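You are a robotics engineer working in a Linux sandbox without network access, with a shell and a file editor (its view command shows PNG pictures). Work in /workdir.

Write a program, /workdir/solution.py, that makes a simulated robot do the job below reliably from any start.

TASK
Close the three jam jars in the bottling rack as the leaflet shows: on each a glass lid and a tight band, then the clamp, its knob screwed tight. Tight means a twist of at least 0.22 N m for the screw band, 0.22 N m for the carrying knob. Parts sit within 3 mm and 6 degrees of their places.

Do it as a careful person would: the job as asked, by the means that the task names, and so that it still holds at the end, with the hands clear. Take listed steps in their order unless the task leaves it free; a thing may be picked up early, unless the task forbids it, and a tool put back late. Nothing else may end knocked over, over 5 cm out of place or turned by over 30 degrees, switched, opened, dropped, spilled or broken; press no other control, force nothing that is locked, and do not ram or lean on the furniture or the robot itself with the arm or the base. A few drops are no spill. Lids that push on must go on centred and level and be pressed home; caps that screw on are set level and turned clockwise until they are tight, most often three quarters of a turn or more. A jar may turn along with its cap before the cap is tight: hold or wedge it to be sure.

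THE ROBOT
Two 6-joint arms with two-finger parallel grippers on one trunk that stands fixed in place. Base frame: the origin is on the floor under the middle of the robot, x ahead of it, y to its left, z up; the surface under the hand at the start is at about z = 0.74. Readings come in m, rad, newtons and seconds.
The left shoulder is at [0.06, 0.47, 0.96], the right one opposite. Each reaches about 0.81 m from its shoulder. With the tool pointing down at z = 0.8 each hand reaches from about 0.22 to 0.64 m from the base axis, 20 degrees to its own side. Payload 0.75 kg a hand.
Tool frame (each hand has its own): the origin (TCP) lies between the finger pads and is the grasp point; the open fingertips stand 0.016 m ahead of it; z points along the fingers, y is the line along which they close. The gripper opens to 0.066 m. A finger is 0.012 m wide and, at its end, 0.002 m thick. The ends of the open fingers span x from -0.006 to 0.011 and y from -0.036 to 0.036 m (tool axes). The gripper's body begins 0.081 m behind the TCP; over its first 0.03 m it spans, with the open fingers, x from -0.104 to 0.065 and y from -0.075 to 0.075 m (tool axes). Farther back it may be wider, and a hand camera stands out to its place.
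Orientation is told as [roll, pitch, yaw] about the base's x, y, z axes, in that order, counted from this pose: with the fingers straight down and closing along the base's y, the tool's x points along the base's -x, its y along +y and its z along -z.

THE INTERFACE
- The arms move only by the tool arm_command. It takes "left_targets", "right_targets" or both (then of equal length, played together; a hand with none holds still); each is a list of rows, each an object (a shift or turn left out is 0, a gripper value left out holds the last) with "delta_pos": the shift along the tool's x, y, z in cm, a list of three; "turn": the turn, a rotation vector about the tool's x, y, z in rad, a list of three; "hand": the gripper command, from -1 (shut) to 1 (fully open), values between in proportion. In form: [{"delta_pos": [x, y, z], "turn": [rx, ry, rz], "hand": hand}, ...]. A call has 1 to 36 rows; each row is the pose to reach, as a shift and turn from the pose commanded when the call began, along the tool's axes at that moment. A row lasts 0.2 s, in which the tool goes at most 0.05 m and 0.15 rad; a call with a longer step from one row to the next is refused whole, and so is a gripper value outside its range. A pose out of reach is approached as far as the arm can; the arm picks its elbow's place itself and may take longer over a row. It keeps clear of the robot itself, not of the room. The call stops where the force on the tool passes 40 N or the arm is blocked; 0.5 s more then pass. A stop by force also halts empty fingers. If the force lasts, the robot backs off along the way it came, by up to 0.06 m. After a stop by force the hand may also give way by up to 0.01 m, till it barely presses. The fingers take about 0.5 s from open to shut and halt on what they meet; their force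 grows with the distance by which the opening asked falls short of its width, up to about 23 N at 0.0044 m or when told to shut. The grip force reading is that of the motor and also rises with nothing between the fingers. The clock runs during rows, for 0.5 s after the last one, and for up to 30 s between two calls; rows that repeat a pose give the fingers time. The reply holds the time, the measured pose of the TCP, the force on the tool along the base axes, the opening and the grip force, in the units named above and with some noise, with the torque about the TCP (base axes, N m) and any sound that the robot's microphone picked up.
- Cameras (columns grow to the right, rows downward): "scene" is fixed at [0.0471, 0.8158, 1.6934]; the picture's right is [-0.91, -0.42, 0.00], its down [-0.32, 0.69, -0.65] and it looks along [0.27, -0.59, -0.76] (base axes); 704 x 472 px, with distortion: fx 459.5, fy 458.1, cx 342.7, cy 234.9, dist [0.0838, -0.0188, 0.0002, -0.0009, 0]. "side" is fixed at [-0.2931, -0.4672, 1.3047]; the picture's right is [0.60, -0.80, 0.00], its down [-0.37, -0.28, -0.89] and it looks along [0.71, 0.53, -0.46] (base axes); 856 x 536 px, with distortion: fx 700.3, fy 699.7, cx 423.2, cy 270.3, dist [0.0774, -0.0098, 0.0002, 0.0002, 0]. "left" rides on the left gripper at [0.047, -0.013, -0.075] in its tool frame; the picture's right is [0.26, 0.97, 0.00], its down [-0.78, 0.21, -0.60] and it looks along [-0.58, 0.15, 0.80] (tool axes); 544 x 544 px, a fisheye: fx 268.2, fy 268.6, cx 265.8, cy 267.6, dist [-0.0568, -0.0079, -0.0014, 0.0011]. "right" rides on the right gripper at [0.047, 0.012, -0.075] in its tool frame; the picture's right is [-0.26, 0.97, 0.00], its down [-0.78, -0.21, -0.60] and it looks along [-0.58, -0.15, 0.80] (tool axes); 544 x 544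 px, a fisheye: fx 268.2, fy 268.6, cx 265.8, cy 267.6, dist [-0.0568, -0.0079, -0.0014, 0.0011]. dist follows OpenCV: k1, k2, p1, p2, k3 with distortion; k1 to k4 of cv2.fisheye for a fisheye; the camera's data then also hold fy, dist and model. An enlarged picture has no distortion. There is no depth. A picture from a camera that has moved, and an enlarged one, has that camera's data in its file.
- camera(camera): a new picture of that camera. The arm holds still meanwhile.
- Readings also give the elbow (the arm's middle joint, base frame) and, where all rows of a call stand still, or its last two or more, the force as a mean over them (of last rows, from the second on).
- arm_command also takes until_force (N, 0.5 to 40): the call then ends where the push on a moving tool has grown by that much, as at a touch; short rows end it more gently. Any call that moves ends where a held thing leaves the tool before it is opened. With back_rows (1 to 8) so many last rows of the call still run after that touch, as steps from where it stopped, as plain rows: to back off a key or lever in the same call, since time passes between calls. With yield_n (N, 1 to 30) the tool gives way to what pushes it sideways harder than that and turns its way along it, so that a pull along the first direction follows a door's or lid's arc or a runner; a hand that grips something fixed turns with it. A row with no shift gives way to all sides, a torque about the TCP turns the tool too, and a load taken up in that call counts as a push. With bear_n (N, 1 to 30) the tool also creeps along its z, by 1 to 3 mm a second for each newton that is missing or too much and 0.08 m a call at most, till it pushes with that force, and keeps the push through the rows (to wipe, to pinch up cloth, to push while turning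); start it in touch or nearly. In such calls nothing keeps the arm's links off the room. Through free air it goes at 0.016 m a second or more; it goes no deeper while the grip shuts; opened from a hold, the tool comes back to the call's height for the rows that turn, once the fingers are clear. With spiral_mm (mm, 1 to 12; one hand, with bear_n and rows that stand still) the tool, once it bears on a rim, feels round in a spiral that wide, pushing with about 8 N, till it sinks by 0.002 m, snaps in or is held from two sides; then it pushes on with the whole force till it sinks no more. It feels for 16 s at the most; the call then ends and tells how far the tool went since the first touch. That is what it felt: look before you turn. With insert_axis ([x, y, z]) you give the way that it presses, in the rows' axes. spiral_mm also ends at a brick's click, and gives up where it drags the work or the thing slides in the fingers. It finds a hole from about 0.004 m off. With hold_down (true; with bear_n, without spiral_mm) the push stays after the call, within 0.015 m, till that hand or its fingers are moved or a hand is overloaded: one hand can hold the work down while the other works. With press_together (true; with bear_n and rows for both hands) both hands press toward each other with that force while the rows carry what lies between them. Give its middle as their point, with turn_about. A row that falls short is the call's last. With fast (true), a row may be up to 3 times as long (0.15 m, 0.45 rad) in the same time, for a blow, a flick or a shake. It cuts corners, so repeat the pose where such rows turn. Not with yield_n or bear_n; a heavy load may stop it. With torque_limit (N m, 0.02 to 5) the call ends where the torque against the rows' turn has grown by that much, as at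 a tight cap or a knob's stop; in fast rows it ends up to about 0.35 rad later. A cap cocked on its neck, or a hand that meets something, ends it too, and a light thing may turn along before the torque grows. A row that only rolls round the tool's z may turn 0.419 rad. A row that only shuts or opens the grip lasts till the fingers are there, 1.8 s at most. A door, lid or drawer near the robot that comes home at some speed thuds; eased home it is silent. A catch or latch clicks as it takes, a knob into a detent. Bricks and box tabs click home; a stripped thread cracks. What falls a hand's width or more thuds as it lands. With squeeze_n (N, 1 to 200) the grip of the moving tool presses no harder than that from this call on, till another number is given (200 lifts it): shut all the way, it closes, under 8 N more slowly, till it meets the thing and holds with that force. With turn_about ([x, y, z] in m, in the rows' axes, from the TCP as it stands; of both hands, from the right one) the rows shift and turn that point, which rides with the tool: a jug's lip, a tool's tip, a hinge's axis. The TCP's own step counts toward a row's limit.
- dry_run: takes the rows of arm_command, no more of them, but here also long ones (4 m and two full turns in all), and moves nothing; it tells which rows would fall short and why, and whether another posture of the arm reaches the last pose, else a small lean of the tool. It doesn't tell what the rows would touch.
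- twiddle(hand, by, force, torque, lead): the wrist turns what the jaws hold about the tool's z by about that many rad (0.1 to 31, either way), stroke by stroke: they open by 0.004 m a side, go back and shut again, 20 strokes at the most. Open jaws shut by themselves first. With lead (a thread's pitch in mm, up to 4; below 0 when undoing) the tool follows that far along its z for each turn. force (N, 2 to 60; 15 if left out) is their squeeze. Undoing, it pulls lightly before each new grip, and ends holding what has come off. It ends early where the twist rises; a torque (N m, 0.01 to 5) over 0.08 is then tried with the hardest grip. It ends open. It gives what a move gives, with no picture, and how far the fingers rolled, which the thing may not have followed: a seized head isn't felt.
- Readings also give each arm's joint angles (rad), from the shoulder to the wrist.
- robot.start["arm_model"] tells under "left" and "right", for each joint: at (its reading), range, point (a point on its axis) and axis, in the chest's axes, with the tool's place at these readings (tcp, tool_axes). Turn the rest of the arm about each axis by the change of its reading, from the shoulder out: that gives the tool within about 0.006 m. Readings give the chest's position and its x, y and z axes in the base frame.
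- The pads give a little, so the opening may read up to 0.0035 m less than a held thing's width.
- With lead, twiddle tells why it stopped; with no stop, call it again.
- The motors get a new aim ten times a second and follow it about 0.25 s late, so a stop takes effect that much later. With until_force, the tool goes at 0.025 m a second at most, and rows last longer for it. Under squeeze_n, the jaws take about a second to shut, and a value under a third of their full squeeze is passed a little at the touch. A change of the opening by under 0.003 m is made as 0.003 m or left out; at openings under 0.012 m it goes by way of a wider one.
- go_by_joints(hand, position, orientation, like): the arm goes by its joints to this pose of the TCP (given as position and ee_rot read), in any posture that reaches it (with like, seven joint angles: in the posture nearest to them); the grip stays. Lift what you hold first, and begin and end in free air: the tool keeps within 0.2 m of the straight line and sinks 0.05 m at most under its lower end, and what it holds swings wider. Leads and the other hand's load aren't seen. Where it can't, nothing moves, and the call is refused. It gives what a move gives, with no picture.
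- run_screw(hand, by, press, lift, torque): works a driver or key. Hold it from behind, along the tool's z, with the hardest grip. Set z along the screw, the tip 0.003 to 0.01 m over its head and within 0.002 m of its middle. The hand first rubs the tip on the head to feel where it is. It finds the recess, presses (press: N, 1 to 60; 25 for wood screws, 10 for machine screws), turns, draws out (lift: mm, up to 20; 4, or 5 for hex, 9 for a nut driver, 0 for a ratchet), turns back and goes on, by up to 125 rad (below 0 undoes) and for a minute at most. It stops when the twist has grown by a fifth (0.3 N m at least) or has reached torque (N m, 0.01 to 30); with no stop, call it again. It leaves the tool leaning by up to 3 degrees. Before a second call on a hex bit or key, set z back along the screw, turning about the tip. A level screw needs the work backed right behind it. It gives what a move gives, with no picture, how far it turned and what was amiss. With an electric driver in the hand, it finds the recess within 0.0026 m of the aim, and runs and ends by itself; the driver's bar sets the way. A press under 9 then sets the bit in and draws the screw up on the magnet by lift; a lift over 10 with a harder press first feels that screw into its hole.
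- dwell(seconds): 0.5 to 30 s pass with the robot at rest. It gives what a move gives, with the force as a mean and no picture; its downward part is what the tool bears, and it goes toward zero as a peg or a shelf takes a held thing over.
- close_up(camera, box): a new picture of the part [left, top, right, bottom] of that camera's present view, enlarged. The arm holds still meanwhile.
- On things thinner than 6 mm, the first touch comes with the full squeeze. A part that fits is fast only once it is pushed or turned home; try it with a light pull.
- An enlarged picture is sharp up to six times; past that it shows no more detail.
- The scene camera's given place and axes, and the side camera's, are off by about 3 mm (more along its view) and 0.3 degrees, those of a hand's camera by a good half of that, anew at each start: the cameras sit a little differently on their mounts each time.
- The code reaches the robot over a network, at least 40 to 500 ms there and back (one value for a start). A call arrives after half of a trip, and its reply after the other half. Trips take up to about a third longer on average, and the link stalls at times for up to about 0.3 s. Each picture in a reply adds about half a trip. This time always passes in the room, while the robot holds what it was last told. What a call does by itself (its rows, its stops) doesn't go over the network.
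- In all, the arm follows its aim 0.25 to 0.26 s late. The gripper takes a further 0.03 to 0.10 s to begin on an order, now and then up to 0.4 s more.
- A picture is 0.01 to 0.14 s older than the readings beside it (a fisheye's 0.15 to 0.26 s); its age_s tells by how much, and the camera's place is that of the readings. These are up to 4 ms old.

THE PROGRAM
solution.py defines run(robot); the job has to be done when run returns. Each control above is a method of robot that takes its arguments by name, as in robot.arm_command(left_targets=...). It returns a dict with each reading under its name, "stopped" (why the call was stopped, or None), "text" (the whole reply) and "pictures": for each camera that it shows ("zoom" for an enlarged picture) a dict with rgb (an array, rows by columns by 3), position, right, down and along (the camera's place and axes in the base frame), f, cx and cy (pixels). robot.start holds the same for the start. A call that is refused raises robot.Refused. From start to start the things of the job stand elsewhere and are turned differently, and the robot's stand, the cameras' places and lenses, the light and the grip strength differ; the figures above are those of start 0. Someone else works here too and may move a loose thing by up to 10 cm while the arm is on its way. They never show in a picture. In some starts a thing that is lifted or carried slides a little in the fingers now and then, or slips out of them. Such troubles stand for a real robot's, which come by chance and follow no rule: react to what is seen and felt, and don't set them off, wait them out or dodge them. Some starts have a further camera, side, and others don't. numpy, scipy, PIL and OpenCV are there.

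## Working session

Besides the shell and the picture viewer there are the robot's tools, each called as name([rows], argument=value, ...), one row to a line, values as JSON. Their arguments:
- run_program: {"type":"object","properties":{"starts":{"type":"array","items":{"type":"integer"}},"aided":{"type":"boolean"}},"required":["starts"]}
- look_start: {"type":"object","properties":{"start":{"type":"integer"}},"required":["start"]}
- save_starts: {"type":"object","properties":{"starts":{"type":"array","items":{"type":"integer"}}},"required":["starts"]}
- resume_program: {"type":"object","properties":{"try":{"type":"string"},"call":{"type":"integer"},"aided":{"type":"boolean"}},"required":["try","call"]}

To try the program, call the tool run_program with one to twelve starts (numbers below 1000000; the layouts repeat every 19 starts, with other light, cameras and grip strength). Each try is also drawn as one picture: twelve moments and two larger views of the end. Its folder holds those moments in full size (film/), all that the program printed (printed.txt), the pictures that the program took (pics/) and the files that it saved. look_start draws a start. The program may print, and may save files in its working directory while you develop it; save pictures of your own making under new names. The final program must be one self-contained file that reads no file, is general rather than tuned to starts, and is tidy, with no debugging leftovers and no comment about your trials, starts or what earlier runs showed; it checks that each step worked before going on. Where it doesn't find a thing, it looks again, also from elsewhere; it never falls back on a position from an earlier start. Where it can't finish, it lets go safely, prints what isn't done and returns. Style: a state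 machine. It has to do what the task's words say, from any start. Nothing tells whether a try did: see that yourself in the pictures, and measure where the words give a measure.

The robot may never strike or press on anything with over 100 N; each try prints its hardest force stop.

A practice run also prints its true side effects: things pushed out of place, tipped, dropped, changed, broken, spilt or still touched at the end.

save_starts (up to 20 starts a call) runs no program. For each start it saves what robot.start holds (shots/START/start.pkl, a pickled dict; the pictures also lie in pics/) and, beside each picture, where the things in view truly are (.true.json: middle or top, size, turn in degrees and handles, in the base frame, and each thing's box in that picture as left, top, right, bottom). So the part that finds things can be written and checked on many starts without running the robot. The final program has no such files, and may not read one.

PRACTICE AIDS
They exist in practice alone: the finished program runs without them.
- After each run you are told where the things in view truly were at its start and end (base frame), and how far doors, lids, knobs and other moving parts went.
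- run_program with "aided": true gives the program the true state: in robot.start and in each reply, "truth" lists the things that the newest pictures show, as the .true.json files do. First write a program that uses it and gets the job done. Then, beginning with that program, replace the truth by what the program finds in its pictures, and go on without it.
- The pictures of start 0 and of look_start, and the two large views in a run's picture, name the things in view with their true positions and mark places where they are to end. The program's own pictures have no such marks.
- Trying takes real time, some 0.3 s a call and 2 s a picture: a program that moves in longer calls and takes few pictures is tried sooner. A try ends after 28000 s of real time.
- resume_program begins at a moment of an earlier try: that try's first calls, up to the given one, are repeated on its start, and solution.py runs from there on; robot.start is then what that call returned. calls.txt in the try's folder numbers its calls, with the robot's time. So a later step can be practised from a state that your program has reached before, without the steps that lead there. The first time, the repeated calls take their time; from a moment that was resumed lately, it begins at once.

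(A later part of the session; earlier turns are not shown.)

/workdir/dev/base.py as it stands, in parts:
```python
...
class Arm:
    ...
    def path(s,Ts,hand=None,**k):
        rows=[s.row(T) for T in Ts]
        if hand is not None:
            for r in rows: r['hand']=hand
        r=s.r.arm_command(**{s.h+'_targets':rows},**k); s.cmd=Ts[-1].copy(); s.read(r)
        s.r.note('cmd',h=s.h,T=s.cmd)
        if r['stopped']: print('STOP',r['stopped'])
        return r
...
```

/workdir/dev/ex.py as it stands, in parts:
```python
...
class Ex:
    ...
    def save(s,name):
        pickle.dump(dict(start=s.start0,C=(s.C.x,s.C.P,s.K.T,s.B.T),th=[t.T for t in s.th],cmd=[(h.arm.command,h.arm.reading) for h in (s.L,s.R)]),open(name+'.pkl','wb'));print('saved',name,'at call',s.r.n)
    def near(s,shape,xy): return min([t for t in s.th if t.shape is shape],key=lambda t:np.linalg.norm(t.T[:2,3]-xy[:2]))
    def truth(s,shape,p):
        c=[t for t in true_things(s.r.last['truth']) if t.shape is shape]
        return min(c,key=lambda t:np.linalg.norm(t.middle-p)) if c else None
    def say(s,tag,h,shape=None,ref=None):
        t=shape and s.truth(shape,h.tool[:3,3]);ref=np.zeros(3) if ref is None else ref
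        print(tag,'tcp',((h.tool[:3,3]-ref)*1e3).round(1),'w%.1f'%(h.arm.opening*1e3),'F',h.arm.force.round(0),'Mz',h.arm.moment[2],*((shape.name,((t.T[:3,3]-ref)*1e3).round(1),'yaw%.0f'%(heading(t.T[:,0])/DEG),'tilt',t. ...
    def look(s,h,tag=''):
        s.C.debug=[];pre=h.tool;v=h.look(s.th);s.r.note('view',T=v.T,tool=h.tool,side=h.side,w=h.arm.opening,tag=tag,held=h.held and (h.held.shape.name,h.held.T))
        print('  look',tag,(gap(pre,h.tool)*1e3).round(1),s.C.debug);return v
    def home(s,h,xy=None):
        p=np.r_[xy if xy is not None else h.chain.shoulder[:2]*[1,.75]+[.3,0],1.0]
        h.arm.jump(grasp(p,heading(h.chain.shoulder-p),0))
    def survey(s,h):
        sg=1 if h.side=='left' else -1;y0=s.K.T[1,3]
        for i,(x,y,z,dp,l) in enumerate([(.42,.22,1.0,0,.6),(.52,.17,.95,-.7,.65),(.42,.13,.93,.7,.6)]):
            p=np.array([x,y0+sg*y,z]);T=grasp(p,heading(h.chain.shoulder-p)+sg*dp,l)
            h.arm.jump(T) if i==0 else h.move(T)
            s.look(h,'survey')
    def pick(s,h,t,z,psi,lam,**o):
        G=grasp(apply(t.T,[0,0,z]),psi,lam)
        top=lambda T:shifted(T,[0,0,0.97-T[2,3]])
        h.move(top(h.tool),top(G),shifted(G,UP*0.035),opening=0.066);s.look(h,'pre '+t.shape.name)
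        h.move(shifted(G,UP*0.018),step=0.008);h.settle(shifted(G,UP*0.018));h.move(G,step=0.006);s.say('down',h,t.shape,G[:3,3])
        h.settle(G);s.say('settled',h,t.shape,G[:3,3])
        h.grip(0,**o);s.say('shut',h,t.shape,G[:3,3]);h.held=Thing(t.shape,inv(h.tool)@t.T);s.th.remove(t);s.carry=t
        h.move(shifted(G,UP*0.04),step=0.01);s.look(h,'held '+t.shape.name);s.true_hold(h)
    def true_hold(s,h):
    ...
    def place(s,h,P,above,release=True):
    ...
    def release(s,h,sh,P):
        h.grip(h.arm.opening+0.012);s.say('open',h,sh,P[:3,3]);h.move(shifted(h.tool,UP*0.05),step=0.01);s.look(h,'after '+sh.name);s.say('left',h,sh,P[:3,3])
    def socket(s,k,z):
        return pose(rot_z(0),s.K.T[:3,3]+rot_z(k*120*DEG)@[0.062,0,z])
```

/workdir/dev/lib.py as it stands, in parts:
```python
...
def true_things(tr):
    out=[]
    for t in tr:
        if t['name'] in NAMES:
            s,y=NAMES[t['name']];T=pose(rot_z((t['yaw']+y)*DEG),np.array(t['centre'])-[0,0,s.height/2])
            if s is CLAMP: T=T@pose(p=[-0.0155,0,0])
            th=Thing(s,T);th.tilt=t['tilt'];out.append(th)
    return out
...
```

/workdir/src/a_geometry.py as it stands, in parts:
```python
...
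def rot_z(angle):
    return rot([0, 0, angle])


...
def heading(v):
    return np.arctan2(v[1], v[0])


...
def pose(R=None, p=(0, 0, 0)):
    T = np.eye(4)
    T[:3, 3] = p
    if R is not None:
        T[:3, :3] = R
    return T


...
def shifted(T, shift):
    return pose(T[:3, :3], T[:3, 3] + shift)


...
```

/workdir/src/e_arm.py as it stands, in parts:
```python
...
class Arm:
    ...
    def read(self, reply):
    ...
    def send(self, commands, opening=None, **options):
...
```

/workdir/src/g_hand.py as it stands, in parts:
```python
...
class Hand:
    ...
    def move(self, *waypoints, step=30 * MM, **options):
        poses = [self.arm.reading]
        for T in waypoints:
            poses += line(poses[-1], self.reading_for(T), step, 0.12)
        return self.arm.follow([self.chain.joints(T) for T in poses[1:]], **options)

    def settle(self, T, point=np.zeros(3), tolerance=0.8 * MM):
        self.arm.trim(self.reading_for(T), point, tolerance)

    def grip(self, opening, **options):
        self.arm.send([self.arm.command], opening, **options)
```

run_program(starts=[17], aided=true)

```text
start 17: the program ran to its end; ended at 192 s after 126 calls; force stops 0; side effects: none; picture: runs/007_start17/film.png
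truly, at the start (base frame, m): plum jam jar middle [0.356, 0.357, 0.777], turned -144.0 degrees; glass lid middle [0.452, 0.427, 0.75], turned 107.0 degrees; plum jam jar middle [0.681, 0.226, 0.789], turned 90.0 degrees; glass lid middle [0.441, 0.302, 0.759], turned -87.0 degrees; plum jam jar middle [0.622, 0.355, 0.789], turned -33.0 degrees; glass lid middle [0.53, 0.268, 0.759], turned -45.0 degrees; three-armed clamp middle [0.618, -0.1, 0.76], turned -90.0 degrees; screw band middle [0.358, -0.194, 0.75], turned -71.0 degrees; screw band middle [0.491, -0.197, 0.762], turned 83.0 degrees; screw band middle [0.355, -0.101, 0.75], turned 7.0 degrees; carrying knob middle [0.471, -0.119, 0.769], turned -40.0 degrees; bottling rack middle [0.495, 0.1, 0.814], turned -90.0 degrees; preserving board middle [0.535, 0.1, 0.746], turned -90.0 degrees
truly, at the end (base frame, m): plum jam jar middle [0.464, 0.154, 0.799], turned -152.0 degrees; glass lid middle [0.452, 0.427, 0.75], turned 107.0 degrees; plum jam jar middle [0.681, 0.226, 0.789], turned 90.0 degrees; glass lid middle [0.532, 0.319, 0.759], turned -86.0 degrees; plum jam jar middle [0.622, 0.355, 0.789], turned -33.0 degrees; glass lid middle [0.53, 0.268, 0.759], turned -45.0 degrees; three-armed clamp middle [0.618, -0.1, 0.76], turned -90.0 degrees; screw band middle [0.358, -0.194, 0.75], turned -71.0 degrees; screw band middle [0.491, -0.197, 0.762], turned 83.0 degrees; screw band middle [0.464, 0.154, 0.841], turned -115.0 degrees; carrying knob middle [0.471, -0.119, 0.769], turned -40.0 degrees; bottling rack middle [0.495, 0.1, 0.814], turned -90.0 degrees; preserving board middle [0.535, 0.1, 0.746], turned -90.0 degrees; pastry board middle [0.53, 0.1, 0.534], turned -90.0 degrees; gingerbread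 wall middle [0.48, 0.345, 0.564], turned -90.0 degrees; gingerbread wall middle [0.535, 0.345, 0.564], turned -90.0 degrees
truly, parts that move: linen top drawer slides from 0 (shut) to 230 (open) mm: 0 at the start, 0 to 0 on the way, 0 at the end
p [-154.  -131.8  211.6] w12.1 F [-15.  27. -14.] Mz 0.08 lid [ 65.9 114.3 -78.3] yaw-45 tilt 0
  look pre band [ 2.1 -1.9  2.1 -4.   0.  -2.2] [('rack', 35, 0.59, 5.1), ('board', 73, 0.59, 8.4)]
down tcp [ 0.6  0.3 -2.6] w66.0 F [ 2. -6.  4.] Mz 0.01 band [  0.   0. -21.] yaw5 tilt 0
settled tcp [-0.1  0.3 -0. ] w66.0 F [ 10. -19.  -5.] Mz 0.04 band [  0.   0. -21.] yaw5 tilt 0
shut tcp [0.1 0.4 0.2] w50.8 F [  7. -12.  -0.] Mz 0.01 band [ -1.   0. -20.] yaw5 tilt 0
  look held band [-0.1 -0.1  0.2  1.3  2.7 -0.7] [('rack', 6, 0.06, 1.0), ('board', 62, 0.56, 8.8)]
  slip [ 0.3 -0.6 -0.6] tilt 0
  look over band [-0.1 -0.3  0.2 -1.6  0.5 -2. ] [('rack', 24, 0.65, 0.4), ('board', 87, 0.69, 0.3)]
  slip [0.5 0.6 0.6] tilt 0
  look hover band [ 0.1 -0.2 -0.3  0.3  2.7 -0.9] [('rack', 54, 0.71, 0.6), ('board', 84, 0.66, 2.4)]
hover tcp [ 0.8 -1.  38.2] w50.8 F [-0. -0.  4.] Mz -0.03 band [ 0.9 -0.7 18. ] yaw5 tilt 0
in tcp [ 0.7 -0.6 33.4] w50.8 F [ 4. -4.  5.] Mz 0.06 band [ 0.9 -0.7 13. ] yaw5 tilt 0
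in tcp [ 0.2 -0.2 26.2] w50.8 F [ 4. -5.  5.] Mz 0.06 band [-0.1 -0.7  6. ] yaw5 tilt 0
in tcp [ 0.1  0.1 21.3] w50.8 F [ 7. -6.  9.] Mz 0.02 band [-0.1 -0.7  1. ] yaw5 tilt 0
saved band at call 115
left hand would fall short: row 1 (row 1: the arm is stretched; short by 0.774 m and 0.0 rad; no clear posture reaches the last pose from here)
press tcp [  0.3  -0.  100.3] w50.8 F [12. -9. 12.] Mz 0.03 band [-0.1 -0.7 80. ] yaw5 tilt 0
press tcp [  0.3  -0.  100.3] w50.8 F [10. -9. 12.] Mz -0.03 band [-0.1 -0.7 80. ] yaw5 tilt 0
press tcp [  0.3  -0.  100.2] w50.8 F [ 14. -12.  12.] Mz -0.08 band [-0.1 -0.7 80. ] yaw5 tilt 0
press tcp [  0.2  -0.  100.2] w50.8 F [-0. -1.  8.] Mz -0.06 band [-0.1 -0.7 80. ] yaw5 tilt 0
 # 121 twiddle fingers rolled: 0.995 | strokes: 1
tw tcp [-0.5  0.1 97.8] w65.1 F [ 4. -4.  5.] Mz 0.04 band [ 0.9 -0.7 80. ] yaw-51 tilt 0
 # 122 twiddle fingers rolled: 0.995 | strokes: 1
tw tcp [-0.4  0.5 96.3] w65.1 F [-1.  1.  3.] Mz 0.09 band [-0.1  0.3 79. ] yaw-108 tilt 0
 # 123 twiddle fingers rolled: 0.175 | strokes: 3 | stopped: the arm has no room for the strokes
tw tcp [-1.2  1.  95.8] w51.0 F [ 4. -2.  1.] Mz 0.09 band [-0.1 -0.7 79. ] yaw-115 tilt 0
open tcp [-1.   1.3 95.8] w62.9 F [ 3. -2.  0.] Mz 0.09 band [-0.1  0.3 79. ] yaw-115 tilt 0
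  look after band [-0.6 -1.3 -0.   3.5  2.3 -0.4] [('rack', 134, 0.44, 3.7), ('board', 74, 0.64, 1.3)]
left tcp [ -0.4  -2.  159.9] w62.9 F [-2.  2. -9.] Mz 0.05 band [-0.1  0.3 79. ] yaw-115 tilt 0
```

```bash
cd /workdir; head -c 7500 runs/007_start17/printed.txt | sed "s/[(),']//g"
```

```text
  look survey [ -5.3   1.7   4.7  -8.2 -34.1  45.9] [rack 97 0.54 1.7 board 151 0.72 2.8]
  look survey [  2.2  -4.3  -1.    8.6 -17.  -16.9] [rack 169 0.46 3.9 board 113 0.65 4.9]
  look survey [ 0.3 -2.  -2.4 -8.7  0.7 11.2] [rack 173 0.51 1.3 board 115 0.67 7.8]
  look pre band [ 1.8  1.4  2.1  3.7 -1.   3.4] [rack 110 0.55 2.8 board 57 0.62 8.2]
down tcp [-0.   0.2  3.8] w66.0 F [-2. -2. 12.] Mz -0.21 band [  0.   0. -21.] yaw7 tilt 0
settled tcp [0.4 0.7 3.5] w65.8 F [-10. -11.  24.] Mz -0.62 band [  0.   0. -21.] yaw7 tilt 0
shut tcp [2.  1.6 0.6] w50.4 F [-12. -15.  17.] Mz -0.25 band [ -1.   3. -20.] yaw7 tilt 3
  look held band [-0.5 -0.3  0.3  1.2 -1.4  0.4] [rack 6 0.09 0.0 board 38 0.18 13.9]
  slip [-3.5  2.1 -2.4] tilt 2
  look over band [-1.2 -0.7 -1.8 -0.3 -0.1  1. ] [rack 56 0.5 3.2 board 32 0.55 1.6]
  slip [ 0.5  0.4 -0.3] tilt 3
  look hover band [-1.6 -0.8 -0.2  0.2 -0.7 -0.1] [rack 10 0.06 0.0 board 31 0.48 9.7]
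hover tcp [ 1.7 -2.  28.6] w50.4 F [ 6.  8. -4.] Mz 0.05 band [ 1.  1. 10.] yaw7 tilt 3
in tcp [ 1.6 -2.  20. ] w50.4 F [ 5.  6. 12.] Mz 0.11 band [0. 0. 1.] yaw6 tilt 3
open tcp [ 4.4 -4.  20.3] w62.0 F [-10. -20.   9.] Mz 0.11 band [0. 0. 0.] yaw5 tilt 0
  look after band [-0.3 -0.5 -0.9 -0.6  2.5 -0.1] [rack 128 0.46 12.6 board 89 0.57 1.0]
left tcp [ 3.  -4.1 67. ] w62.5 F [ 0.  0. -8.] Mz 0.01 band [0. 0. 0.] yaw5 tilt 0
  look survey [ -1.8   2.7   0.2  11.3   9.2 -28.3] [rack 220 0.49 1.4 board 139 0.71 3.6]
  look survey [  2.9   3.4   1.7  -5.1 -14.5  11.6] [rack 133 0.51 2.1 board 112 0.67 2.9]
  look survey [ 1.1  1.6  0.2  2.5 -1.1 -0.1] [rack 81 0.49 0.7 board 112 0.7 1.5]
  look pre jar [ 1.7 -0.9  0.6 -3.  -3.  -3.6] [rack 5 0.31 0.0 board 64 0.62 2.3]
down tcp [ 0.2 -0.4 -0.3] w66.0 F [ 4. -2.  7.] Mz -0.04 jar [  0.   0. -78.] yaw-114 tilt 0
settled tcp [ 0.2 -0.4 -0.3] w66.0 F [ 4. -2.  7.] Mz -0.04 jar [  0.   0. -78.] yaw-114 tilt 0
shut tcp [ 0.3  0.2 -0.4] w41.8 F [ 3. -0.  8.] Mz 0.07 jar [ -1.  -2. -78.] yaw-114 tilt 0
  look held jar [-0.  -0.2  0.4 -0.7  1.5  0.7] [rack 0 0.0 0.0 board 20 0.42 3.2]
  slip [-3.4 -2.4 -1.2] tilt 0
  look over jar [ 0.2 -0.4  0.9 -1.2 -2.5 -0.9] [rack 76 0.53 0.9 board 101 0.78 1.5]
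  slip [ 0.7  0.1 -0.1] tilt 0
  look hover jar [ 0.2 -0.5 -1.  -1.2  1.8 -1.3] [rack 43 0.67 1.1 board 97 0.76 4.9]
hover tcp [ -0.3   2.4 101.7] w41.8 F [-10.   8.  -1.] Mz 0.0 jar [-0.  -0.7 26. ] yaw-120 tilt 0
in tcp [-1.8  3.8 95.1] w41.8 F [ 15. -12.  -2.] Mz 0.05 jar [-1.   0.3 20. ] yaw-120 tilt 0
in tcp [-1.   3.7 88.1] w41.8 F [ 5. -4.  4.] Mz 0.05 jar [-0.   0.3 13. ] yaw-120 tilt 0
in tcp [-1.3  3.8 81.1] w41.8 F [ 4. -3.  4.] Mz 0.05 jar [-1.   0.3  6. ] yaw-120 tilt 0
in tcp [-1.5  3.6 75.4] w41.8 F [ 5. -4.  6.] Mz 0.02 jar [-1.   0.3  0. ] yaw-120 tilt 0
open tcp [-0.5  1.  75.6] w53.7 F [ 14. -13.   8.] Mz 0.0 jar [1.  1.3 1. ] yaw-120 tilt 2
  look after jar [-1.   0.2 -1.2  1.3  2.1  0.2] [rack 104 0.44 6.9 board 107 0.69 12.3]
left tcp [ -1.8   1.5 119.8] w53.9 F [-2.  2. -9.] Mz -0.03 jar [-0.   0.3  0. ] yaw-121 tilt 0
  look pre lid [ 0.5 -0.2  0.9 -1.7 -0.8 -0.2] [rack 8 0.22 0.0 board 86 0.71 1.5]
down tcp [-1.5  0.2  0.3] w65.8 F [ 5. -3.  5.] Mz 0.07 lid [ 91.   17.  -21.5] yaw-86 tilt 0
settled tcp [ 0.6 -0.1  0.1] w65.8 F [-13.   6.   2.] Mz 0.01 lid [ 91.   17.  -21.5] yaw-86 tilt 0
shut tcp [ 0.9 -0.5  1.1] w0.0 F [-11.   6.   1.] Mz -0.01 lid [ 91.   17.  -21.5] yaw-86 tilt 0
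  look held lid [-0.5 -1.2 -0.  -1.1  2.4 -2.2] [rack 0 0.0 0.0 board 53 0.61 14.7]
  slip [-29.5  87.6  40.3] tilt 0
  look over lid [ 0.2 -0.2  0.9  2.4 -2.7  0.7] [rack 38 0.54 2.0 board 55 0.66 2.2]
  slip [ 65.4 112.6 104.2] tilt 0
  look hover lid [-1.  -0.4 -0.1 -0.2  4.9  0.3] [rack 10 0.56 0.5 board 67 0.6 2.5]
hover tcp [-154.7 -132.8  176.2] w0.0 F [-2.  3.  2.] Mz -0.02 lid [ 65.9 114.3 -78.3] yaw-45 tilt 0
in tcp [-153.8 -131.8  167.5] w0.0 F [ 14. -28.   7.] Mz 0.0 lid [ 65.9 114.3 -78.3] yaw-45 tilt 0
in tcp [-153.9 -131.5  163.4] w0.0 F [ 14. -26.   7.] Mz 0.07 lid [ 65.9 114.3 -78.3] yaw-45 tilt 0
open tcp [-153.7 -132.   163.1] w12.1 F [ 10. -16.   2.] Mz 0.0 lid [ 65.9 114.3 -78.3] yaw-45 tilt 0
  look after lid [ 0.3  0.4  0.  -0.5  1.7  0.1] [rack 38 0.71 0.4 board 83 0.7 3.0]
left tcp [-154.  -131.8  211.6] w12.1 F [-15.  27. -14.] Mz 0.08 lid [ 65.9 114.3 -78.3] yaw-45 tilt 0
  look pre band [ 2.1 -1.9  2.1 -4.   0.  -2.2] [rack 35 0.59 5.1 board 73 0.59 8.4]
down tcp [ 0.6  0.3 -2.6] w66.0 F [ 2. -6.  4.] Mz 0.01 band [  0.   0. -21.] yaw5 tilt 0
settled tcp [-0.1  0.3 -0. ] w66.0 F [ 10. -19.  -5.] Mz 0.04 band [  0.   0. -21.] yaw5 tilt 0
shut tcp [0.1 0.4 0.2] w50.8 F [  7. -12.  -0.] Mz 0.01 band [ -1.   0. -20.] yaw5 tilt 0
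  look held band [-0.1 -0.1  0.2  1.3  2.7 -0.7] [rack 6 0.06 1.0 board 62 0.56 8.8]
  slip [ 0.3 -0.6 -0.6] tilt 0
  look over band [-0.1 -0.3  0.2 -1.6  0.5 -2. ] [rack 24 0.65 0.4 board 87 0.69 0.3]
  slip [0.5 0.6 0.6] tilt 0
  look hover band [ 0.1 -0.2 -0.3  0.3  2.7 -0.9] [rack 54 0.71 0.6 board 84 0.66 2.4]
hover tcp [ 0.8 -1.  38.2] w50.8 F [-0. -0.  4.] Mz -0.03 band [ 0.9 -0.7 18. ] yaw5 tilt 0
in tcp [ 0.7 -0.6 33.4] w50.8 F [ 4. -4.  5.] Mz 0.06 band [ 0.9 -0.7 13. ] yaw5 tilt 0
in tcp [ 0.2 -0.2 26.2] w50.8 F [ 4. -5.  5.] Mz 0.06 band [-0.1 -0.7  6. ] yaw5 tilt 0
in tcp [ 0.1  0.1 21.3] w50.8 F [ 7. -6.  9.] Mz 0.02 band [-0.1 -0.7  1. ] yaw5 tilt 0
saved band at call 115
left hand would fall short: row 1 row 1: the arm is stretched; short by 0.774 m and 0.0 rad; no clear posture reaches the last pose from here
press tcp [  0.3  -0.  100.3] w50.8 F [12. -9. 12.] Mz 0.03 band [-0.1 -0.7 80. ] yaw5 tilt 0
press tcp [  0.3  -0.  100.3] w50.8 F [10. -9. 12.] Mz -0.03 band [-0.1 -0.7 80. ] yaw5 tilt 0
press tcp [  0.3  -0.  100.2] w50.8 F [ 14. -12.  12.] Mz -0.08 band [-0.1 -0.7 80. ] yaw5 tilt 0
press tcp [  0.2  -0.  100.2] w50.8 F [-0. -1.  8.] Mz -0.06 band [-0.1 -0.7 80. ] yaw5 tilt 0
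 # 121 twiddle fingers rolled: 0.995 | strokes: 1
tw tcp [-0.5  0.1 97.8] w65.1 F [ 4. -4.  5.] Mz 0.04 band [ 0.9 -0.7 80. ] yaw-51 tilt 0
 # 122 twiddle fingers rolled: 0.995 | strokes: 1
tw tcp [-0.4  0.5 96.3] w65.1 F [-1.  1.  3.] Mz 0.09 band [-0.1  0.3 79. ] yaw-108 tilt 0
 # 123 twiddle fingers rolled: 0.175 | strokes: 3 | stopped: the arm has no room for the strokes
tw tcp [-1.2  1.  95.8] w51.0 F [ 4. -2.  1.] Mz 0.09 band [-0.1 -0.7 79. ] yaw-115 tilt 0
open tcp [-1.   1.3 95.8] w62.9 F [ 3. -2.  0.] Mz 0.09 band [-0.1  0.3 79. ] yaw-115 tilt 0
  look after band [-0.6 -1.3 -0.   3.5  2.3 -0.4] [rack 134 0.44 3.7 board 74 0.64 1.3]
left tcp [ -0.4  -2.  159.9] w62.9 F [-2.  2. -9.] Mz 0.05 band [-0.1  0.3 79. ] yaw-115 tilt 0
```

View /workdir/runs/007_start17/film.png

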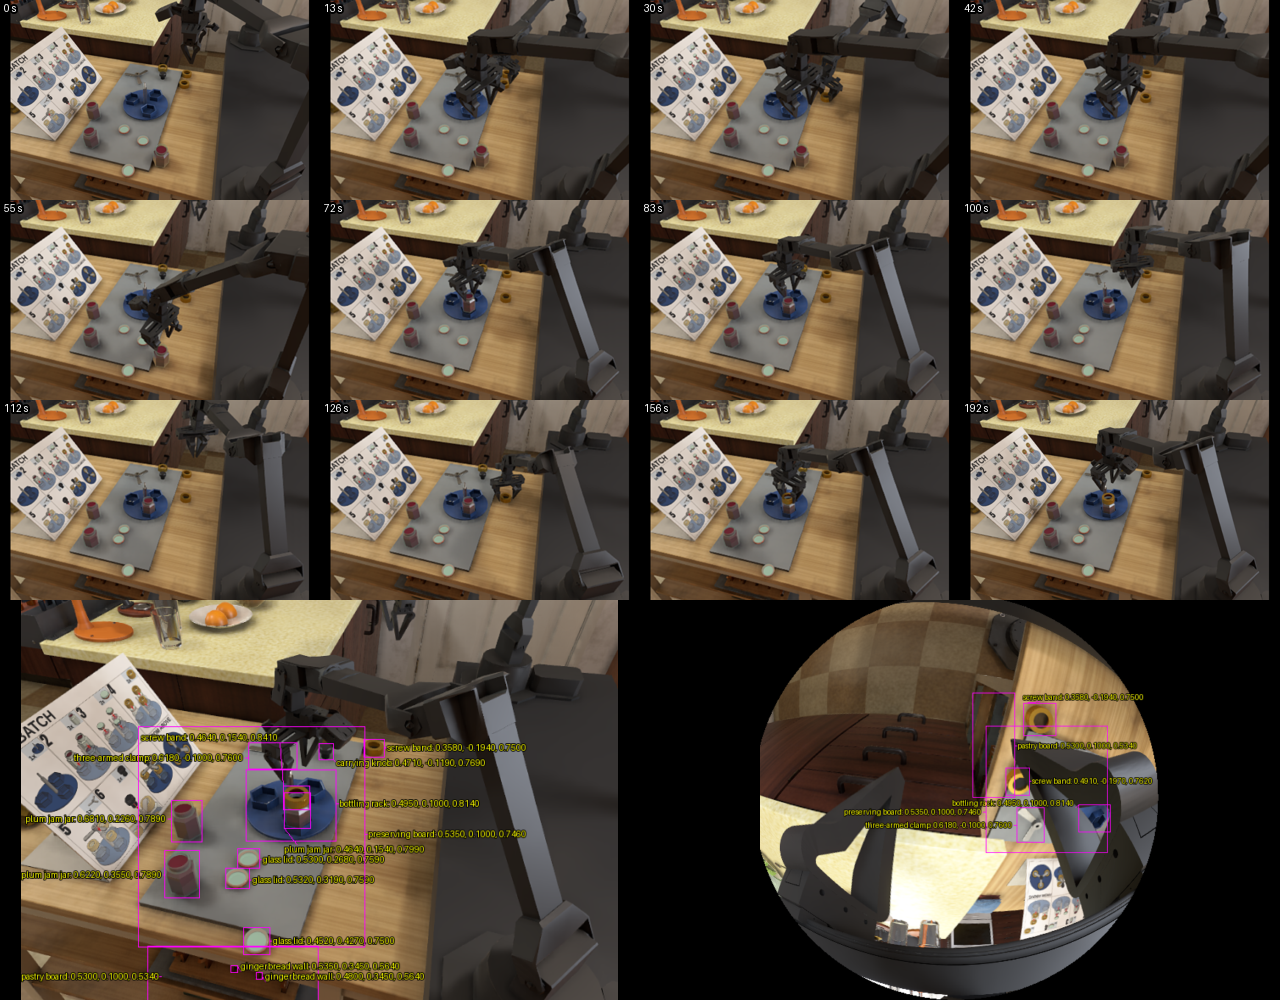

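```bash
cd /workdir && python3 - <<'E'
s=open('dev/ex.py').read()
s=s.replace("""s.look(h,'pre '+t.shape.name)
""","""s.look(h,'pre '+t.shape.name)
        now=[n for n in true_things(s.r.last['truth']) if n.shape is t.shape and min(np.linalg.norm(n.middle-o_.middle) for o_ in s.th)>0.006]
        if now and np.linalg.norm(s.truth(t.shape,t.middle).middle-t.middle)>0.004:
            print('MOVED');t.T=now[0].T;return s.pick(h,t,z,psi,lam,**o)
""")
s=s.replace("print('  look',tag,(gap(pre,h.tool)*1e3).round(1),s.C.debug)","print('  look',tag,(gap(pre,h.tool)*1e3).round(1),*[x for d in s.C.debug for x in d])")
open('dev/ex.py','w').write(s)
E
cat > solution.py <<'E'
import sys,os; sys.path.insert(0,'/workdir/dev')
from ex import *
def run(robot):
    print(os.getcwd(),time.ctime())
    e=Ex(robot);L,R=e.L,e.R
    e.home(L);e.survey(R)
    rad=lambda h,T:heading(h.chain.shoulder-T[:3,3])
    b=e.near(BAND,np.array([.35,-.1]));e.pick(R,b,0.009,np.pi,0)
    e.place(R,pose(b.T[:3,:3],[.33,.0,.74]),0.008);R.move(shifted(R.tool,UP*.15));e.home(R)
    e.survey(L)
    j=e.near(JAR,np.array([.36,.36]));e.pick(L,j,0.066,rad(L,j.T),0)
    P=e.socket(1,.010);P[:3,:3]=rot_z(round(heading(j.T[:,0])/(60*DEG))*60*DEG);e.place(L,P,0.027)
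    l=e.near(LID,np.array([.44,.30]));e.pick(L,l,0.0095,120*DEG,0)
    P=e.socket(1,.0783);P[:3,:3]=l.T[:3,:3];e.place(L,P,0.009)
    e.pick(L,b,0.009,120*DEG,0)
    P=e.socket(1,.079);P[:3,:3]=b.T[:3,:3];e.place(L,P,0.017,False);P=e.socket(1,0)
    e.save('band');print(time.ctime())
    A=L.arm
    def roll(a,**o):
        n=int(np.ceil(abs(a)/0.15));A.send([A.command@pose(rot_z(a*(i+1)/n)) for i in range(n)],**o)
    for i in range(7):
        for k in range(2 if i==0 else 4):
            roll(0.5);e.say('roll',L,BAND,P[:3,3])
        L.grip(0.06);roll(-2.0);T=L.tool;T[:3,3]=e.truth(BAND,T[:3,3]).T[:3,3]+UP*0.021;L.settle(T);L.grip(0)
    e.release(L,BAND,P);print(time.ctime())
E
```

```text
(no output)
```

run_program(starts=[17,36,55], aided=true)

```text
start 17: the program ran to its end; ended at 243 s after 183 calls; force stops 3, the hardest at 40 N; side effects: none; picture: runs/008_start17/film.png
truly, at the start (base frame, m): plum jam jar middle [0.356, 0.357, 0.777], turned -144.0 degrees; glass lid middle [0.452, 0.427, 0.75], turned 107.0 degrees; plum jam jar middle [0.681, 0.226, 0.789], turned 90.0 degrees; glass lid middle [0.441, 0.302, 0.759], turned -87.0 degrees; plum jam jar middle [0.622, 0.355, 0.789], turned -33.0 degrees; glass lid middle [0.53, 0.268, 0.759], turned -45.0 degrees; three-armed clamp middle [0.618, -0.1, 0.76], turned -90.0 degrees; screw band middle [0.358, -0.194, 0.75], turned -71.0 degrees; screw band middle [0.491, -0.197, 0.762], turned 83.0 degrees; screw band middle [0.355, -0.101, 0.75], turned 7.0 degrees; carrying knob middle [0.471, -0.119, 0.769], turned -40.0 degrees; bottling rack middle [0.495, 0.1, 0.814], turned -90.0 degrees; preserving board middle [0.535, 0.1, 0.746], turned -90.0 degrees
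truly, at the end (base frame, m): plum jam jar middle [0.517, 0.097, 0.799], turned -151.0 degrees; glass lid middle [0.451, 0.428, 0.747], turned 109.0 degrees; plum jam jar middle [0.722, 0.181, 0.789], turned 92.0 degrees; glass lid middle [0.516, 0.098, 0.837], turned -87.0 degrees; plum jam jar middle [0.658, 0.308, 0.789], turned -32.0 degrees; glass lid middle [0.569, 0.218, 0.759], turned -43.0 degrees; three-armed clamp middle [0.668, -0.147, 0.76], turned -88.0 degrees; screw band middle [0.358, -0.194, 0.75], turned -71.0 degrees; screw band middle [0.544, -0.248, 0.762], turned 84.0 degrees; screw band middle [0.517, 0.097, 0.836], turned 172.0 degrees; carrying knob middle [0.521, -0.17, 0.769], turned -39.0 degrees; bottling rack middle [0.548, 0.043, 0.814], turned -91.0 degrees; preserving board middle [0.58, 0.05, 0.746], turned -88.0 degrees; jam batch leaflet middle [0.868, 0.17, 0.873], turned -89.0 degrees; pastry board middle [0.53, 0.1, 0.534], turned -90.0 degrees; gingerbread gable middle [0.59, 0.345, 0.587], turned -90.0 degrees
truly, parts that move: linen top drawer slides from 0 (shut) to 230 (open) mm: 0 at the start, 0 to 0 on the way, 0 at the end
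cp [ 0.2  1.  96.5] w50.8 F [-6.  6. -1.] Mz 0.09 band [ 1.   0.3 77. ] yaw-27 tilt 1
roll tcp [ 0.6  1.2 97.5] w49.9 F [-12.  10.   1.] Mz 0.05 band [ 1.  -0.7 77. ] yaw-55 tilt 1
roll tcp [ 0.9  0.8 96.6] w49.9 F [ 5. -5.  2.] Mz 0.03 band [ 1.  -0.7 76. ] yaw-84 tilt 1
roll tcp [ 0.6  0.8 96.4] w49.9 F [ 7. -5.  2.] Mz 0.08 band [ 1.  -0.7 76. ] yaw-112 tilt 1
roll tcp [ 0.7  0.9 95.9] w49.9 F [1. 1. 1.] Mz 0.07 band [ 1.  -0.7 76. ] yaw-141 tilt 1
roll tcp [ 0.3  1.  95.9] w50.6 F [ 4. -1.  0.] Mz 0.11 band [ 0.  -0.7 75. ] yaw-168 tilt 0
roll tcp [ 0.3  0.8 95.6] w49.9 F [ 7. -5.  2.] Mz 0.76 band [ 0.   0.3 75. ] yaw173 tilt 0
roll tcp [ 1.2  5.4 95.1] w49.9 F [ 6. -2.  5.] Mz 0.4 band [ 2.  -1.7 75. ] yaw172 tilt 2
roll tcp [ 6.  10.4 95.5] w40.7 F [-3. 10.  2.] Mz 0.12 band [-2.  -7.7 77. ] yaw173 tilt 7
roll tcp [-1.   4.2 95.4] w49.7 F [-2.  2.  7.] Mz 0.77 band [ 3.  -0.7 75. ] yaw169 tilt 2
roll tcp [ 0.8  7.3 95.7] w48.8 F [ 0.  2. 10.] Mz 0.98 band [ 6.  -2.7 76. ] yaw170 tilt 4
roll tcp [ 9.6 17.1 97.5] w34.1 F [-0. 11.  8.] Mz -0.3 band [ 9.  -7.7 77. ] yaw171 tilt 8
 # 172 arm_command stopped in row 4 (left hand): the held thing left the tool; the commanded pose is now the measured one
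roll tcp [15.3 22.7 98.4] w0.0 F [-3.  3.  1.] Mz -0.01 band [ 3.  -8.7 77. ] yaw171 tilt 7
 # 176 arm_command stops so far: 1, the hardest at 40 N | stopped in row 2 (left hand): the force on the tool passed its limit at 40 N (the readings are from after the stop); the commanded pose is now the measured one
 # 177 arm_command stops so far: 2, the hardest at 40 N | stopped in row 2 (left hand): the force on the tool passed its limit at 40 N (the readings are from after the stop); the commanded pose is now the measured one
 # 178 arm_command stops so far: 3, the hardest at 40 N | stopped in row 2 (left hand): the force on the tool passed its limit at 40 N (the readings are from after the stop); the commanded pose is now the measured one
 # 179 arm_command stops so far: 3, the hardest at 40 N
 # 180 arm_command stops so far: 3, the hardest at 40 N
 # 181 arm_command stops so far: 3, the hardest at 40 N
open tcp [ 33.6 -34.4 108.1] w11.2 F [-5.  4.  7.] Mz -0.02 band [ 56.  -58.7  75. ] yaw172 tilt 2
 # 182 arm_command stops so far: 3, the hardest at 40 N
  look after band [ 0.5 -0.1  1.6 -0.3 -1.4  1.6] rack 0 0.0 0.0 board 91 0.02 0.0
left tcp [ 35.9 -35.9 172.1] w12.1 F [ -5.   3. -10.] Mz 0.03 band [ 53.  -56.7  74. ] yaw172 tilt 0
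Thu Dec 24 04:47:20 2026

start 36: the program ran to its end; ended at 318 s after 183 calls; force stops 0; side effects: none; picture: runs/008_start36/film.png
truly, at the start (base frame, m): plum jam jar middle [0.356, 0.357, 0.777], turned -144.0 degrees; glass lid middle [0.452, 0.427, 0.75], turned 107.0 degrees; plum jam jar middle [0.681, 0.226, 0.789], turned 90.0 degrees; glass lid middle [0.441, 0.302, 0.759], turned -87.0 degrees; plum jam jar middle [0.622, 0.355, 0.789], turned -33.0 degrees; glass lid middle [0.53, 0.268, 0.759], turned -45.0 degrees; three-armed clamp middle [0.618, -0.1, 0.76], turned -90.0 degrees; screw band middle [0.358, -0.194, 0.75], turned -71.0 degrees; screw band middle [0.491, -0.197, 0.762], turned 83.0 degrees; screw band middle [0.355, -0.101, 0.75], turned 7.0 degrees; carrying knob middle [0.471, -0.119, 0.769], turned -40.0 degrees; bottling rack middle [0.495, 0.1, 0.814], turned -90.0 degrees; preserving board middle [0.535, 0.1, 0.746], turned -90.0 degrees
truly, at the end (base frame, m): plum jam jar middle [0.471, 0.161, 0.799], turned -147.0 degrees; glass lid middle [0.455, 0.427, 0.747], turned 115.0 degrees; plum jam jar middle [0.693, 0.214, 0.789], turned 90.0 degrees; glass lid middle [0.471, 0.162, 0.837], turned -85.0 degrees; plum jam jar middle [0.634, 0.343, 0.789], turned -33.0 degrees; glass lid middle [0.542, 0.256, 0.759], turned -45.0 degrees; three-armed clamp middle [0.63, -0.112, 0.76], turned -90.0 degrees; screw band middle [0.358, -0.194, 0.75], turned -71.0 degrees; screw band middle [0.503, -0.209, 0.762], turned 83.0 degrees; screw band middle [0.471, 0.161, 0.836], turned 174.0 degrees; carrying knob middle [0.482, -0.13, 0.769], turned -40.0 degrees; bottling rack middle [0.505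, 0.109, 0.814], turned -87.0 degrees; preserving board middle [0.548, 0.087, 0.746], turned -90.0 degrees; pastry board middle [0.53, 0.1, 0.534], turned -90.0 degrees; gingerbread gable middle [0.59, 0.345, 0.587], turned -90.0 degrees; jam batch leaflet middle [0.868, 0.17, 0.873], turned -89.0 degrees
truly, parts that move: linen top drawer slides from 0 (shut) to 230 (open) mm: 0 at the start, 0 to 0 on the way, 0 at the end
 yaw-139 tilt 0
roll tcp [-1.   0.1 99.4] w49.8 F [ 4. -5.  5.] Mz 0.12 band [-0.   0.3 79. ] yaw-168 tilt 0
roll tcp [  0.2   0.4 100.6] w50.7 F [-10.   9.  -0.] Mz 0.09 band [ 1.  -0.7 79. ] yaw165 tilt 1
roll tcp [  0.4   0.3 100.6] w50.7 F [-5.  5.  0.] Mz 0.1 band [ 1.  -0.7 79. ] yaw136 tilt 1
roll tcp [  0.6   0.  100.4] w50.7 F [ 2. -1.  1.] Mz 0.01 band [ 1.  -0.7 78. ] yaw107 tilt 1
roll tcp [ 0.6 -0.2 99.8] w50.7 F [-1.  1. -0.] Mz 0.08 band [ 1.  -0.7 78. ] yaw79 tilt 1
roll tcp [ 0.8  0.3 98.8] w50.6 F [1. 0. 0.] Mz 0.06 band [ 1.   0.3 78. ] yaw51 tilt 1
roll tcp [ 0.9 -0.  98.5] w50.6 F [-2.  3.  0.] Mz 0.09 band [ 1.   0.3 78. ] yaw22 tilt 1
roll tcp [ 0.7 -0.3 98.5] w50.6 F [-2.  2. -0.] Mz 0.11 band [ 2.  -0.7 78. ] yaw-6 tilt 1
roll tcp [ 0.6 -0.6 98.3] w50.6 F [ 1. -2. -0.] Mz 0.09 band [ 2.  -0.7 78. ] yaw-35 tilt 2
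roll tcp [ 0.4  0.7 97.8] w49.9 F [ 9. -8.  4.] Mz 0.03 band [ 1.   0.3 76. ] yaw-62 tilt 0
roll tcp [ 0.4  0.7 97.7] w49.9 F [ 6. -5.  3.] Mz 0.04 band [ 1.   0.3 76. ] yaw-91 tilt 1
roll tcp [ 0.6  0.9 97.6] w49.8 F [ 3. -2.  1.] Mz 0.09 band [ 1.   0.3 76. ] yaw-119 tilt 1
roll tcp [ 0.9  0.5 97.4] w49.8 F [ 3. -2.  0.] Mz 0.1 band [ 2.   0.3 76. ] yaw-148 tilt 2
roll tcp [ 0.8  0.3 96. ] w51.0 F [-6.  3.  1.] Mz 0.04 band [ 1.  -0.7 75. ] yaw-175 tilt 1
roll tcp [ 0.7 -1.8 95.6] w49.9 F [ 1. -4. -0.] Mz 0.64 band [-0.   0.3 74. ] yaw170 tilt 0
roll tcp [-1.2 -7.5 96.2] w49.7 F [-5. -0. -0.] Mz 0.61 band [-0.   4.3 75. ] yaw163 tilt 1
 # 160 arm_command stopped in row 4 (left hand): the held thing left the tool; the commanded pose is now the measured one
roll tcp [-11.9 -17.5  97.3] w0.0 F [-4.  2.  0.] Mz -0.04 band [ 6.  13.3 78. ] yaw165 tilt 8
 # 169 arm_command stopped in row 4 (left hand): the held thing left the tool; the commanded pose is now the measured one
roll tcp [-29.2  40.2 102.4] w9.4 F [-4.  4.  8.] Mz 0.05 band [-7.  21.3 77. ] yaw176 tilt 8
roll tcp [-27.   43.8 102.9] w0.0 F [-1.  4.  6.] Mz 0.0 band [-8.  19.3 77. ] yaw176 tilt 9
roll tcp [-24.7  45.9 103. ] w0.0 F [1. 5. 8.] Mz 0.1 band [-8.  19.3 77. ] yaw176 tilt 8
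roll tcp [-22.4  46.7 102.6] w0.0 F [7. 1. 6.] Mz 0.06 band [-8.  18.3 77. ] yaw176 tilt 8
open tcp [ 5.1  8.1 89.7] w61.9 F [-8.  8.  1.] Mz -0.05 band [ 7.   7.3 74. ] yaw174 tilt 0
  look after band [ 0.2  0.3  0.7 -1.3 -0.5 -0.7] rack 5 0.15 0.2 board 101 0.01 0.0
left tcp [  5.9   7.3 144.7] w61.9 F [-3.  2. -8.] Mz 0.03 band [ 7.   7.3 74. ] yaw174 tilt 0
Thu Dec 24 04:49:06 2026

start 55: the program ran to its end; ended at 279 s after 193 calls; force stops 3, the hardest at 40 N; side effects: none; picture: runs/008_start55/film.png
truly, at the start (base frame, m): plum jam jar middle [0.356, 0.357, 0.777], turned -144.0 degrees; glass lid middle [0.452, 0.427, 0.75], turned 107.0 degrees; plum jam jar middle [0.681, 0.226, 0.789], turned 90.0 degrees; glass lid middle [0.441, 0.302, 0.759], turned -88.0 degrees; plum jam jar middle [0.622, 0.355, 0.789], turned -33.0 degrees; glass lid middle [0.53, 0.268, 0.759], turned -45.0 degrees; three-armed clamp middle [0.618, -0.1, 0.76], turned -90.0 degrees; screw band middle [0.358, -0.194, 0.75], turned -71.0 degrees; screw band middle [0.491, -0.197, 0.762], turned 82.0 degrees; screw band middle [0.355, -0.101, 0.75], turned 7.0 degrees; carrying knob middle [0.471, -0.119, 0.769], turned -40.0 degrees; bottling rack middle [0.495, 0.1, 0.814], turned -90.0 degrees; preserving board middle [0.535, 0.1, 0.746], turned -90.0 degrees
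truly, at the end (base frame, m): plum jam jar middle [0.511, 0.098, 0.799], turned -152.0 degrees; glass lid middle [0.455, 0.428, 0.747], turned 108.0 degrees; plum jam jar middle [0.715, 0.184, 0.789], turned 92.0 degrees; glass lid middle [0.512, 0.097, 0.837], turned -87.0 degrees; plum jam jar middle [0.651, 0.311, 0.789], turned -31.0 degrees; glass lid middle [0.562, 0.221, 0.759], turned -43.0 degrees; three-armed clamp middle [0.663, -0.144, 0.76], turned -88.0 degrees; screw band middle [0.358, -0.194, 0.75], turned -71.0 degrees; screw band middle [0.539, -0.246, 0.762], turned 84.0 degrees; screw band middle [0.511, 0.098, 0.836], turned 171.0 degrees; carrying knob middle [0.516, -0.168, 0.769], turned -38.0 degrees; bottling rack middle [0.541, 0.044, 0.814], turned -91.0 degrees; preserving board middle [0.574, 0.052, 0.746], turned -88.0 degrees; jam batch leaflet middle [0.868, 0.17, 0.873], turned -89.0 degrees; pastry board middle [0.53, 0.1, 0.534], turned -90.0 degrees; gingerbread gable middle [0.59, 0.345, 0.587], turned -90.0 degrees
truly, parts that move: linen top drawer slides from 0 (shut) to 230 (open) mm: 0 at the start, 0 to 0 on the way, 0 at the end
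cp [ 1.8  2.4 97.4] w50.8 F [-5.  5. -0.] Mz 0.06 band [ 0.9  1.3 77. ] yaw-32 tilt 2
roll tcp [ 0.3  0.8 96.4] w49.9 F [-4.  3.  0.] Mz 0.09 band [-0.1  0.3 76. ] yaw-60 tilt 0
roll tcp [ 0.6  1.  96.2] w49.9 F [ 3. -1.  0.] Mz 0.08 band [-0.1  0.3 76. ] yaw-88 tilt 0
roll tcp [ 1.4  1.2 95.6] w49.9 F [11. -8.  4.] Mz 0.06 band [ 0.9  0.3 75. ] yaw-117 tilt 1
roll tcp [ 1.6  1.2 95.5] w49.9 F [ 5. -3. -0.] Mz 0.04 band [ 0.9  0.3 75. ] yaw-145 tilt 1
roll tcp [-0.4  1.5 95.9] w50.8 F [-4.  4. -1.] Mz 0.06 band [-1.1  0.3 75. ] yaw-174 tilt 1
roll tcp [ 0.   1.8 95.7] w49.9 F [ 7. -5.  3.] Mz 0.68 band [-0.1  0.3 74. ] yaw174 tilt 0
roll tcp [ 1.8  8.7 95.9] w49.0 F [-3.  5.  3.] Mz 0.83 band [ 0.9 -1.7 75. ] yaw172 tilt 2
roll tcp [10.8 15.  97.2] w28.3 F [-1. 14.  2.] Mz -0.06 band [-2.1 -8.7 77. ] yaw173 tilt 8
roll tcp [ 0.1  2.3 95.5] w49.7 F [-10.   6.   7.] Mz 0.76 band [ 2.9 -0.7 75. ] yaw169 tilt 1
roll tcp [ 2.1  4.5 95.3] w49.7 F [-1.  1.  8.] Mz 1.0 band [ 3.9 -1.7 75. ] yaw169 tilt 2
roll tcp [ 4.9  8.1 95.5] w49.3 F [-8. 10.  7.] Mz 0.98 band [ 3.9 -1.7 75. ] yaw168 tilt 2
 # 182 arm_command stopped in row 4 (left hand): the held thing left the tool; the commanded pose is now the measured one
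roll tcp [18.4 21.4 96.6] w0.0 F [-2.  5. -3.] Mz 0.0 band [ 3.9 -7.7 77. ] yaw169 tilt 7
 # 186 arm_command stops so far: 1, the hardest at 40 N | stopped in row 2 (left hand): the force on the tool passed its limit at 40 N (the readings are from after the stop); the commanded pose is now the measured one
 # 187 arm_command stops so far: 1, the hardest at 40 N
 # 188 arm_command stops so far: 2, the hardest at 40 N | stopped in row 2 (left hand): the force on the tool passed its limit at 40 N (the readings are from after the stop); the commanded pose is now the measured one
 # 189 arm_command stops so far: 3, the hardest at 40 N | stopped in row 2 (left hand): the force on the tool passed its limit at 40 N (the readings are from after the stop); the commanded pose is now the measured one
 # 190 arm_command stops so far: 3, the hardest at 40 N
 # 191 arm_command stops so far: 3, the hardest at 40 N
open tcp [ 29.2 -27.5 105. ] w12.1 F [ 16. -14.   3.] Mz 0.03 band [ 46.9 -55.7  74. ] yaw171 tilt 0
 # 192 arm_command stops so far: 3, the hardest at 40 N
  look after band [ 0.4 -0.1 -0.3  3.4  1.7  1. ] rack 2 0.0 0.0 board 97 0.03 0.4
left tcp [ 32.1 -29.6 167.4] w12.1 F [-3.  3. -9.] Mz 0.0 band [ 46.9 -55.7  74. ] yaw171 tilt 0
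Thu Dec 24 04:48:16 2026
```

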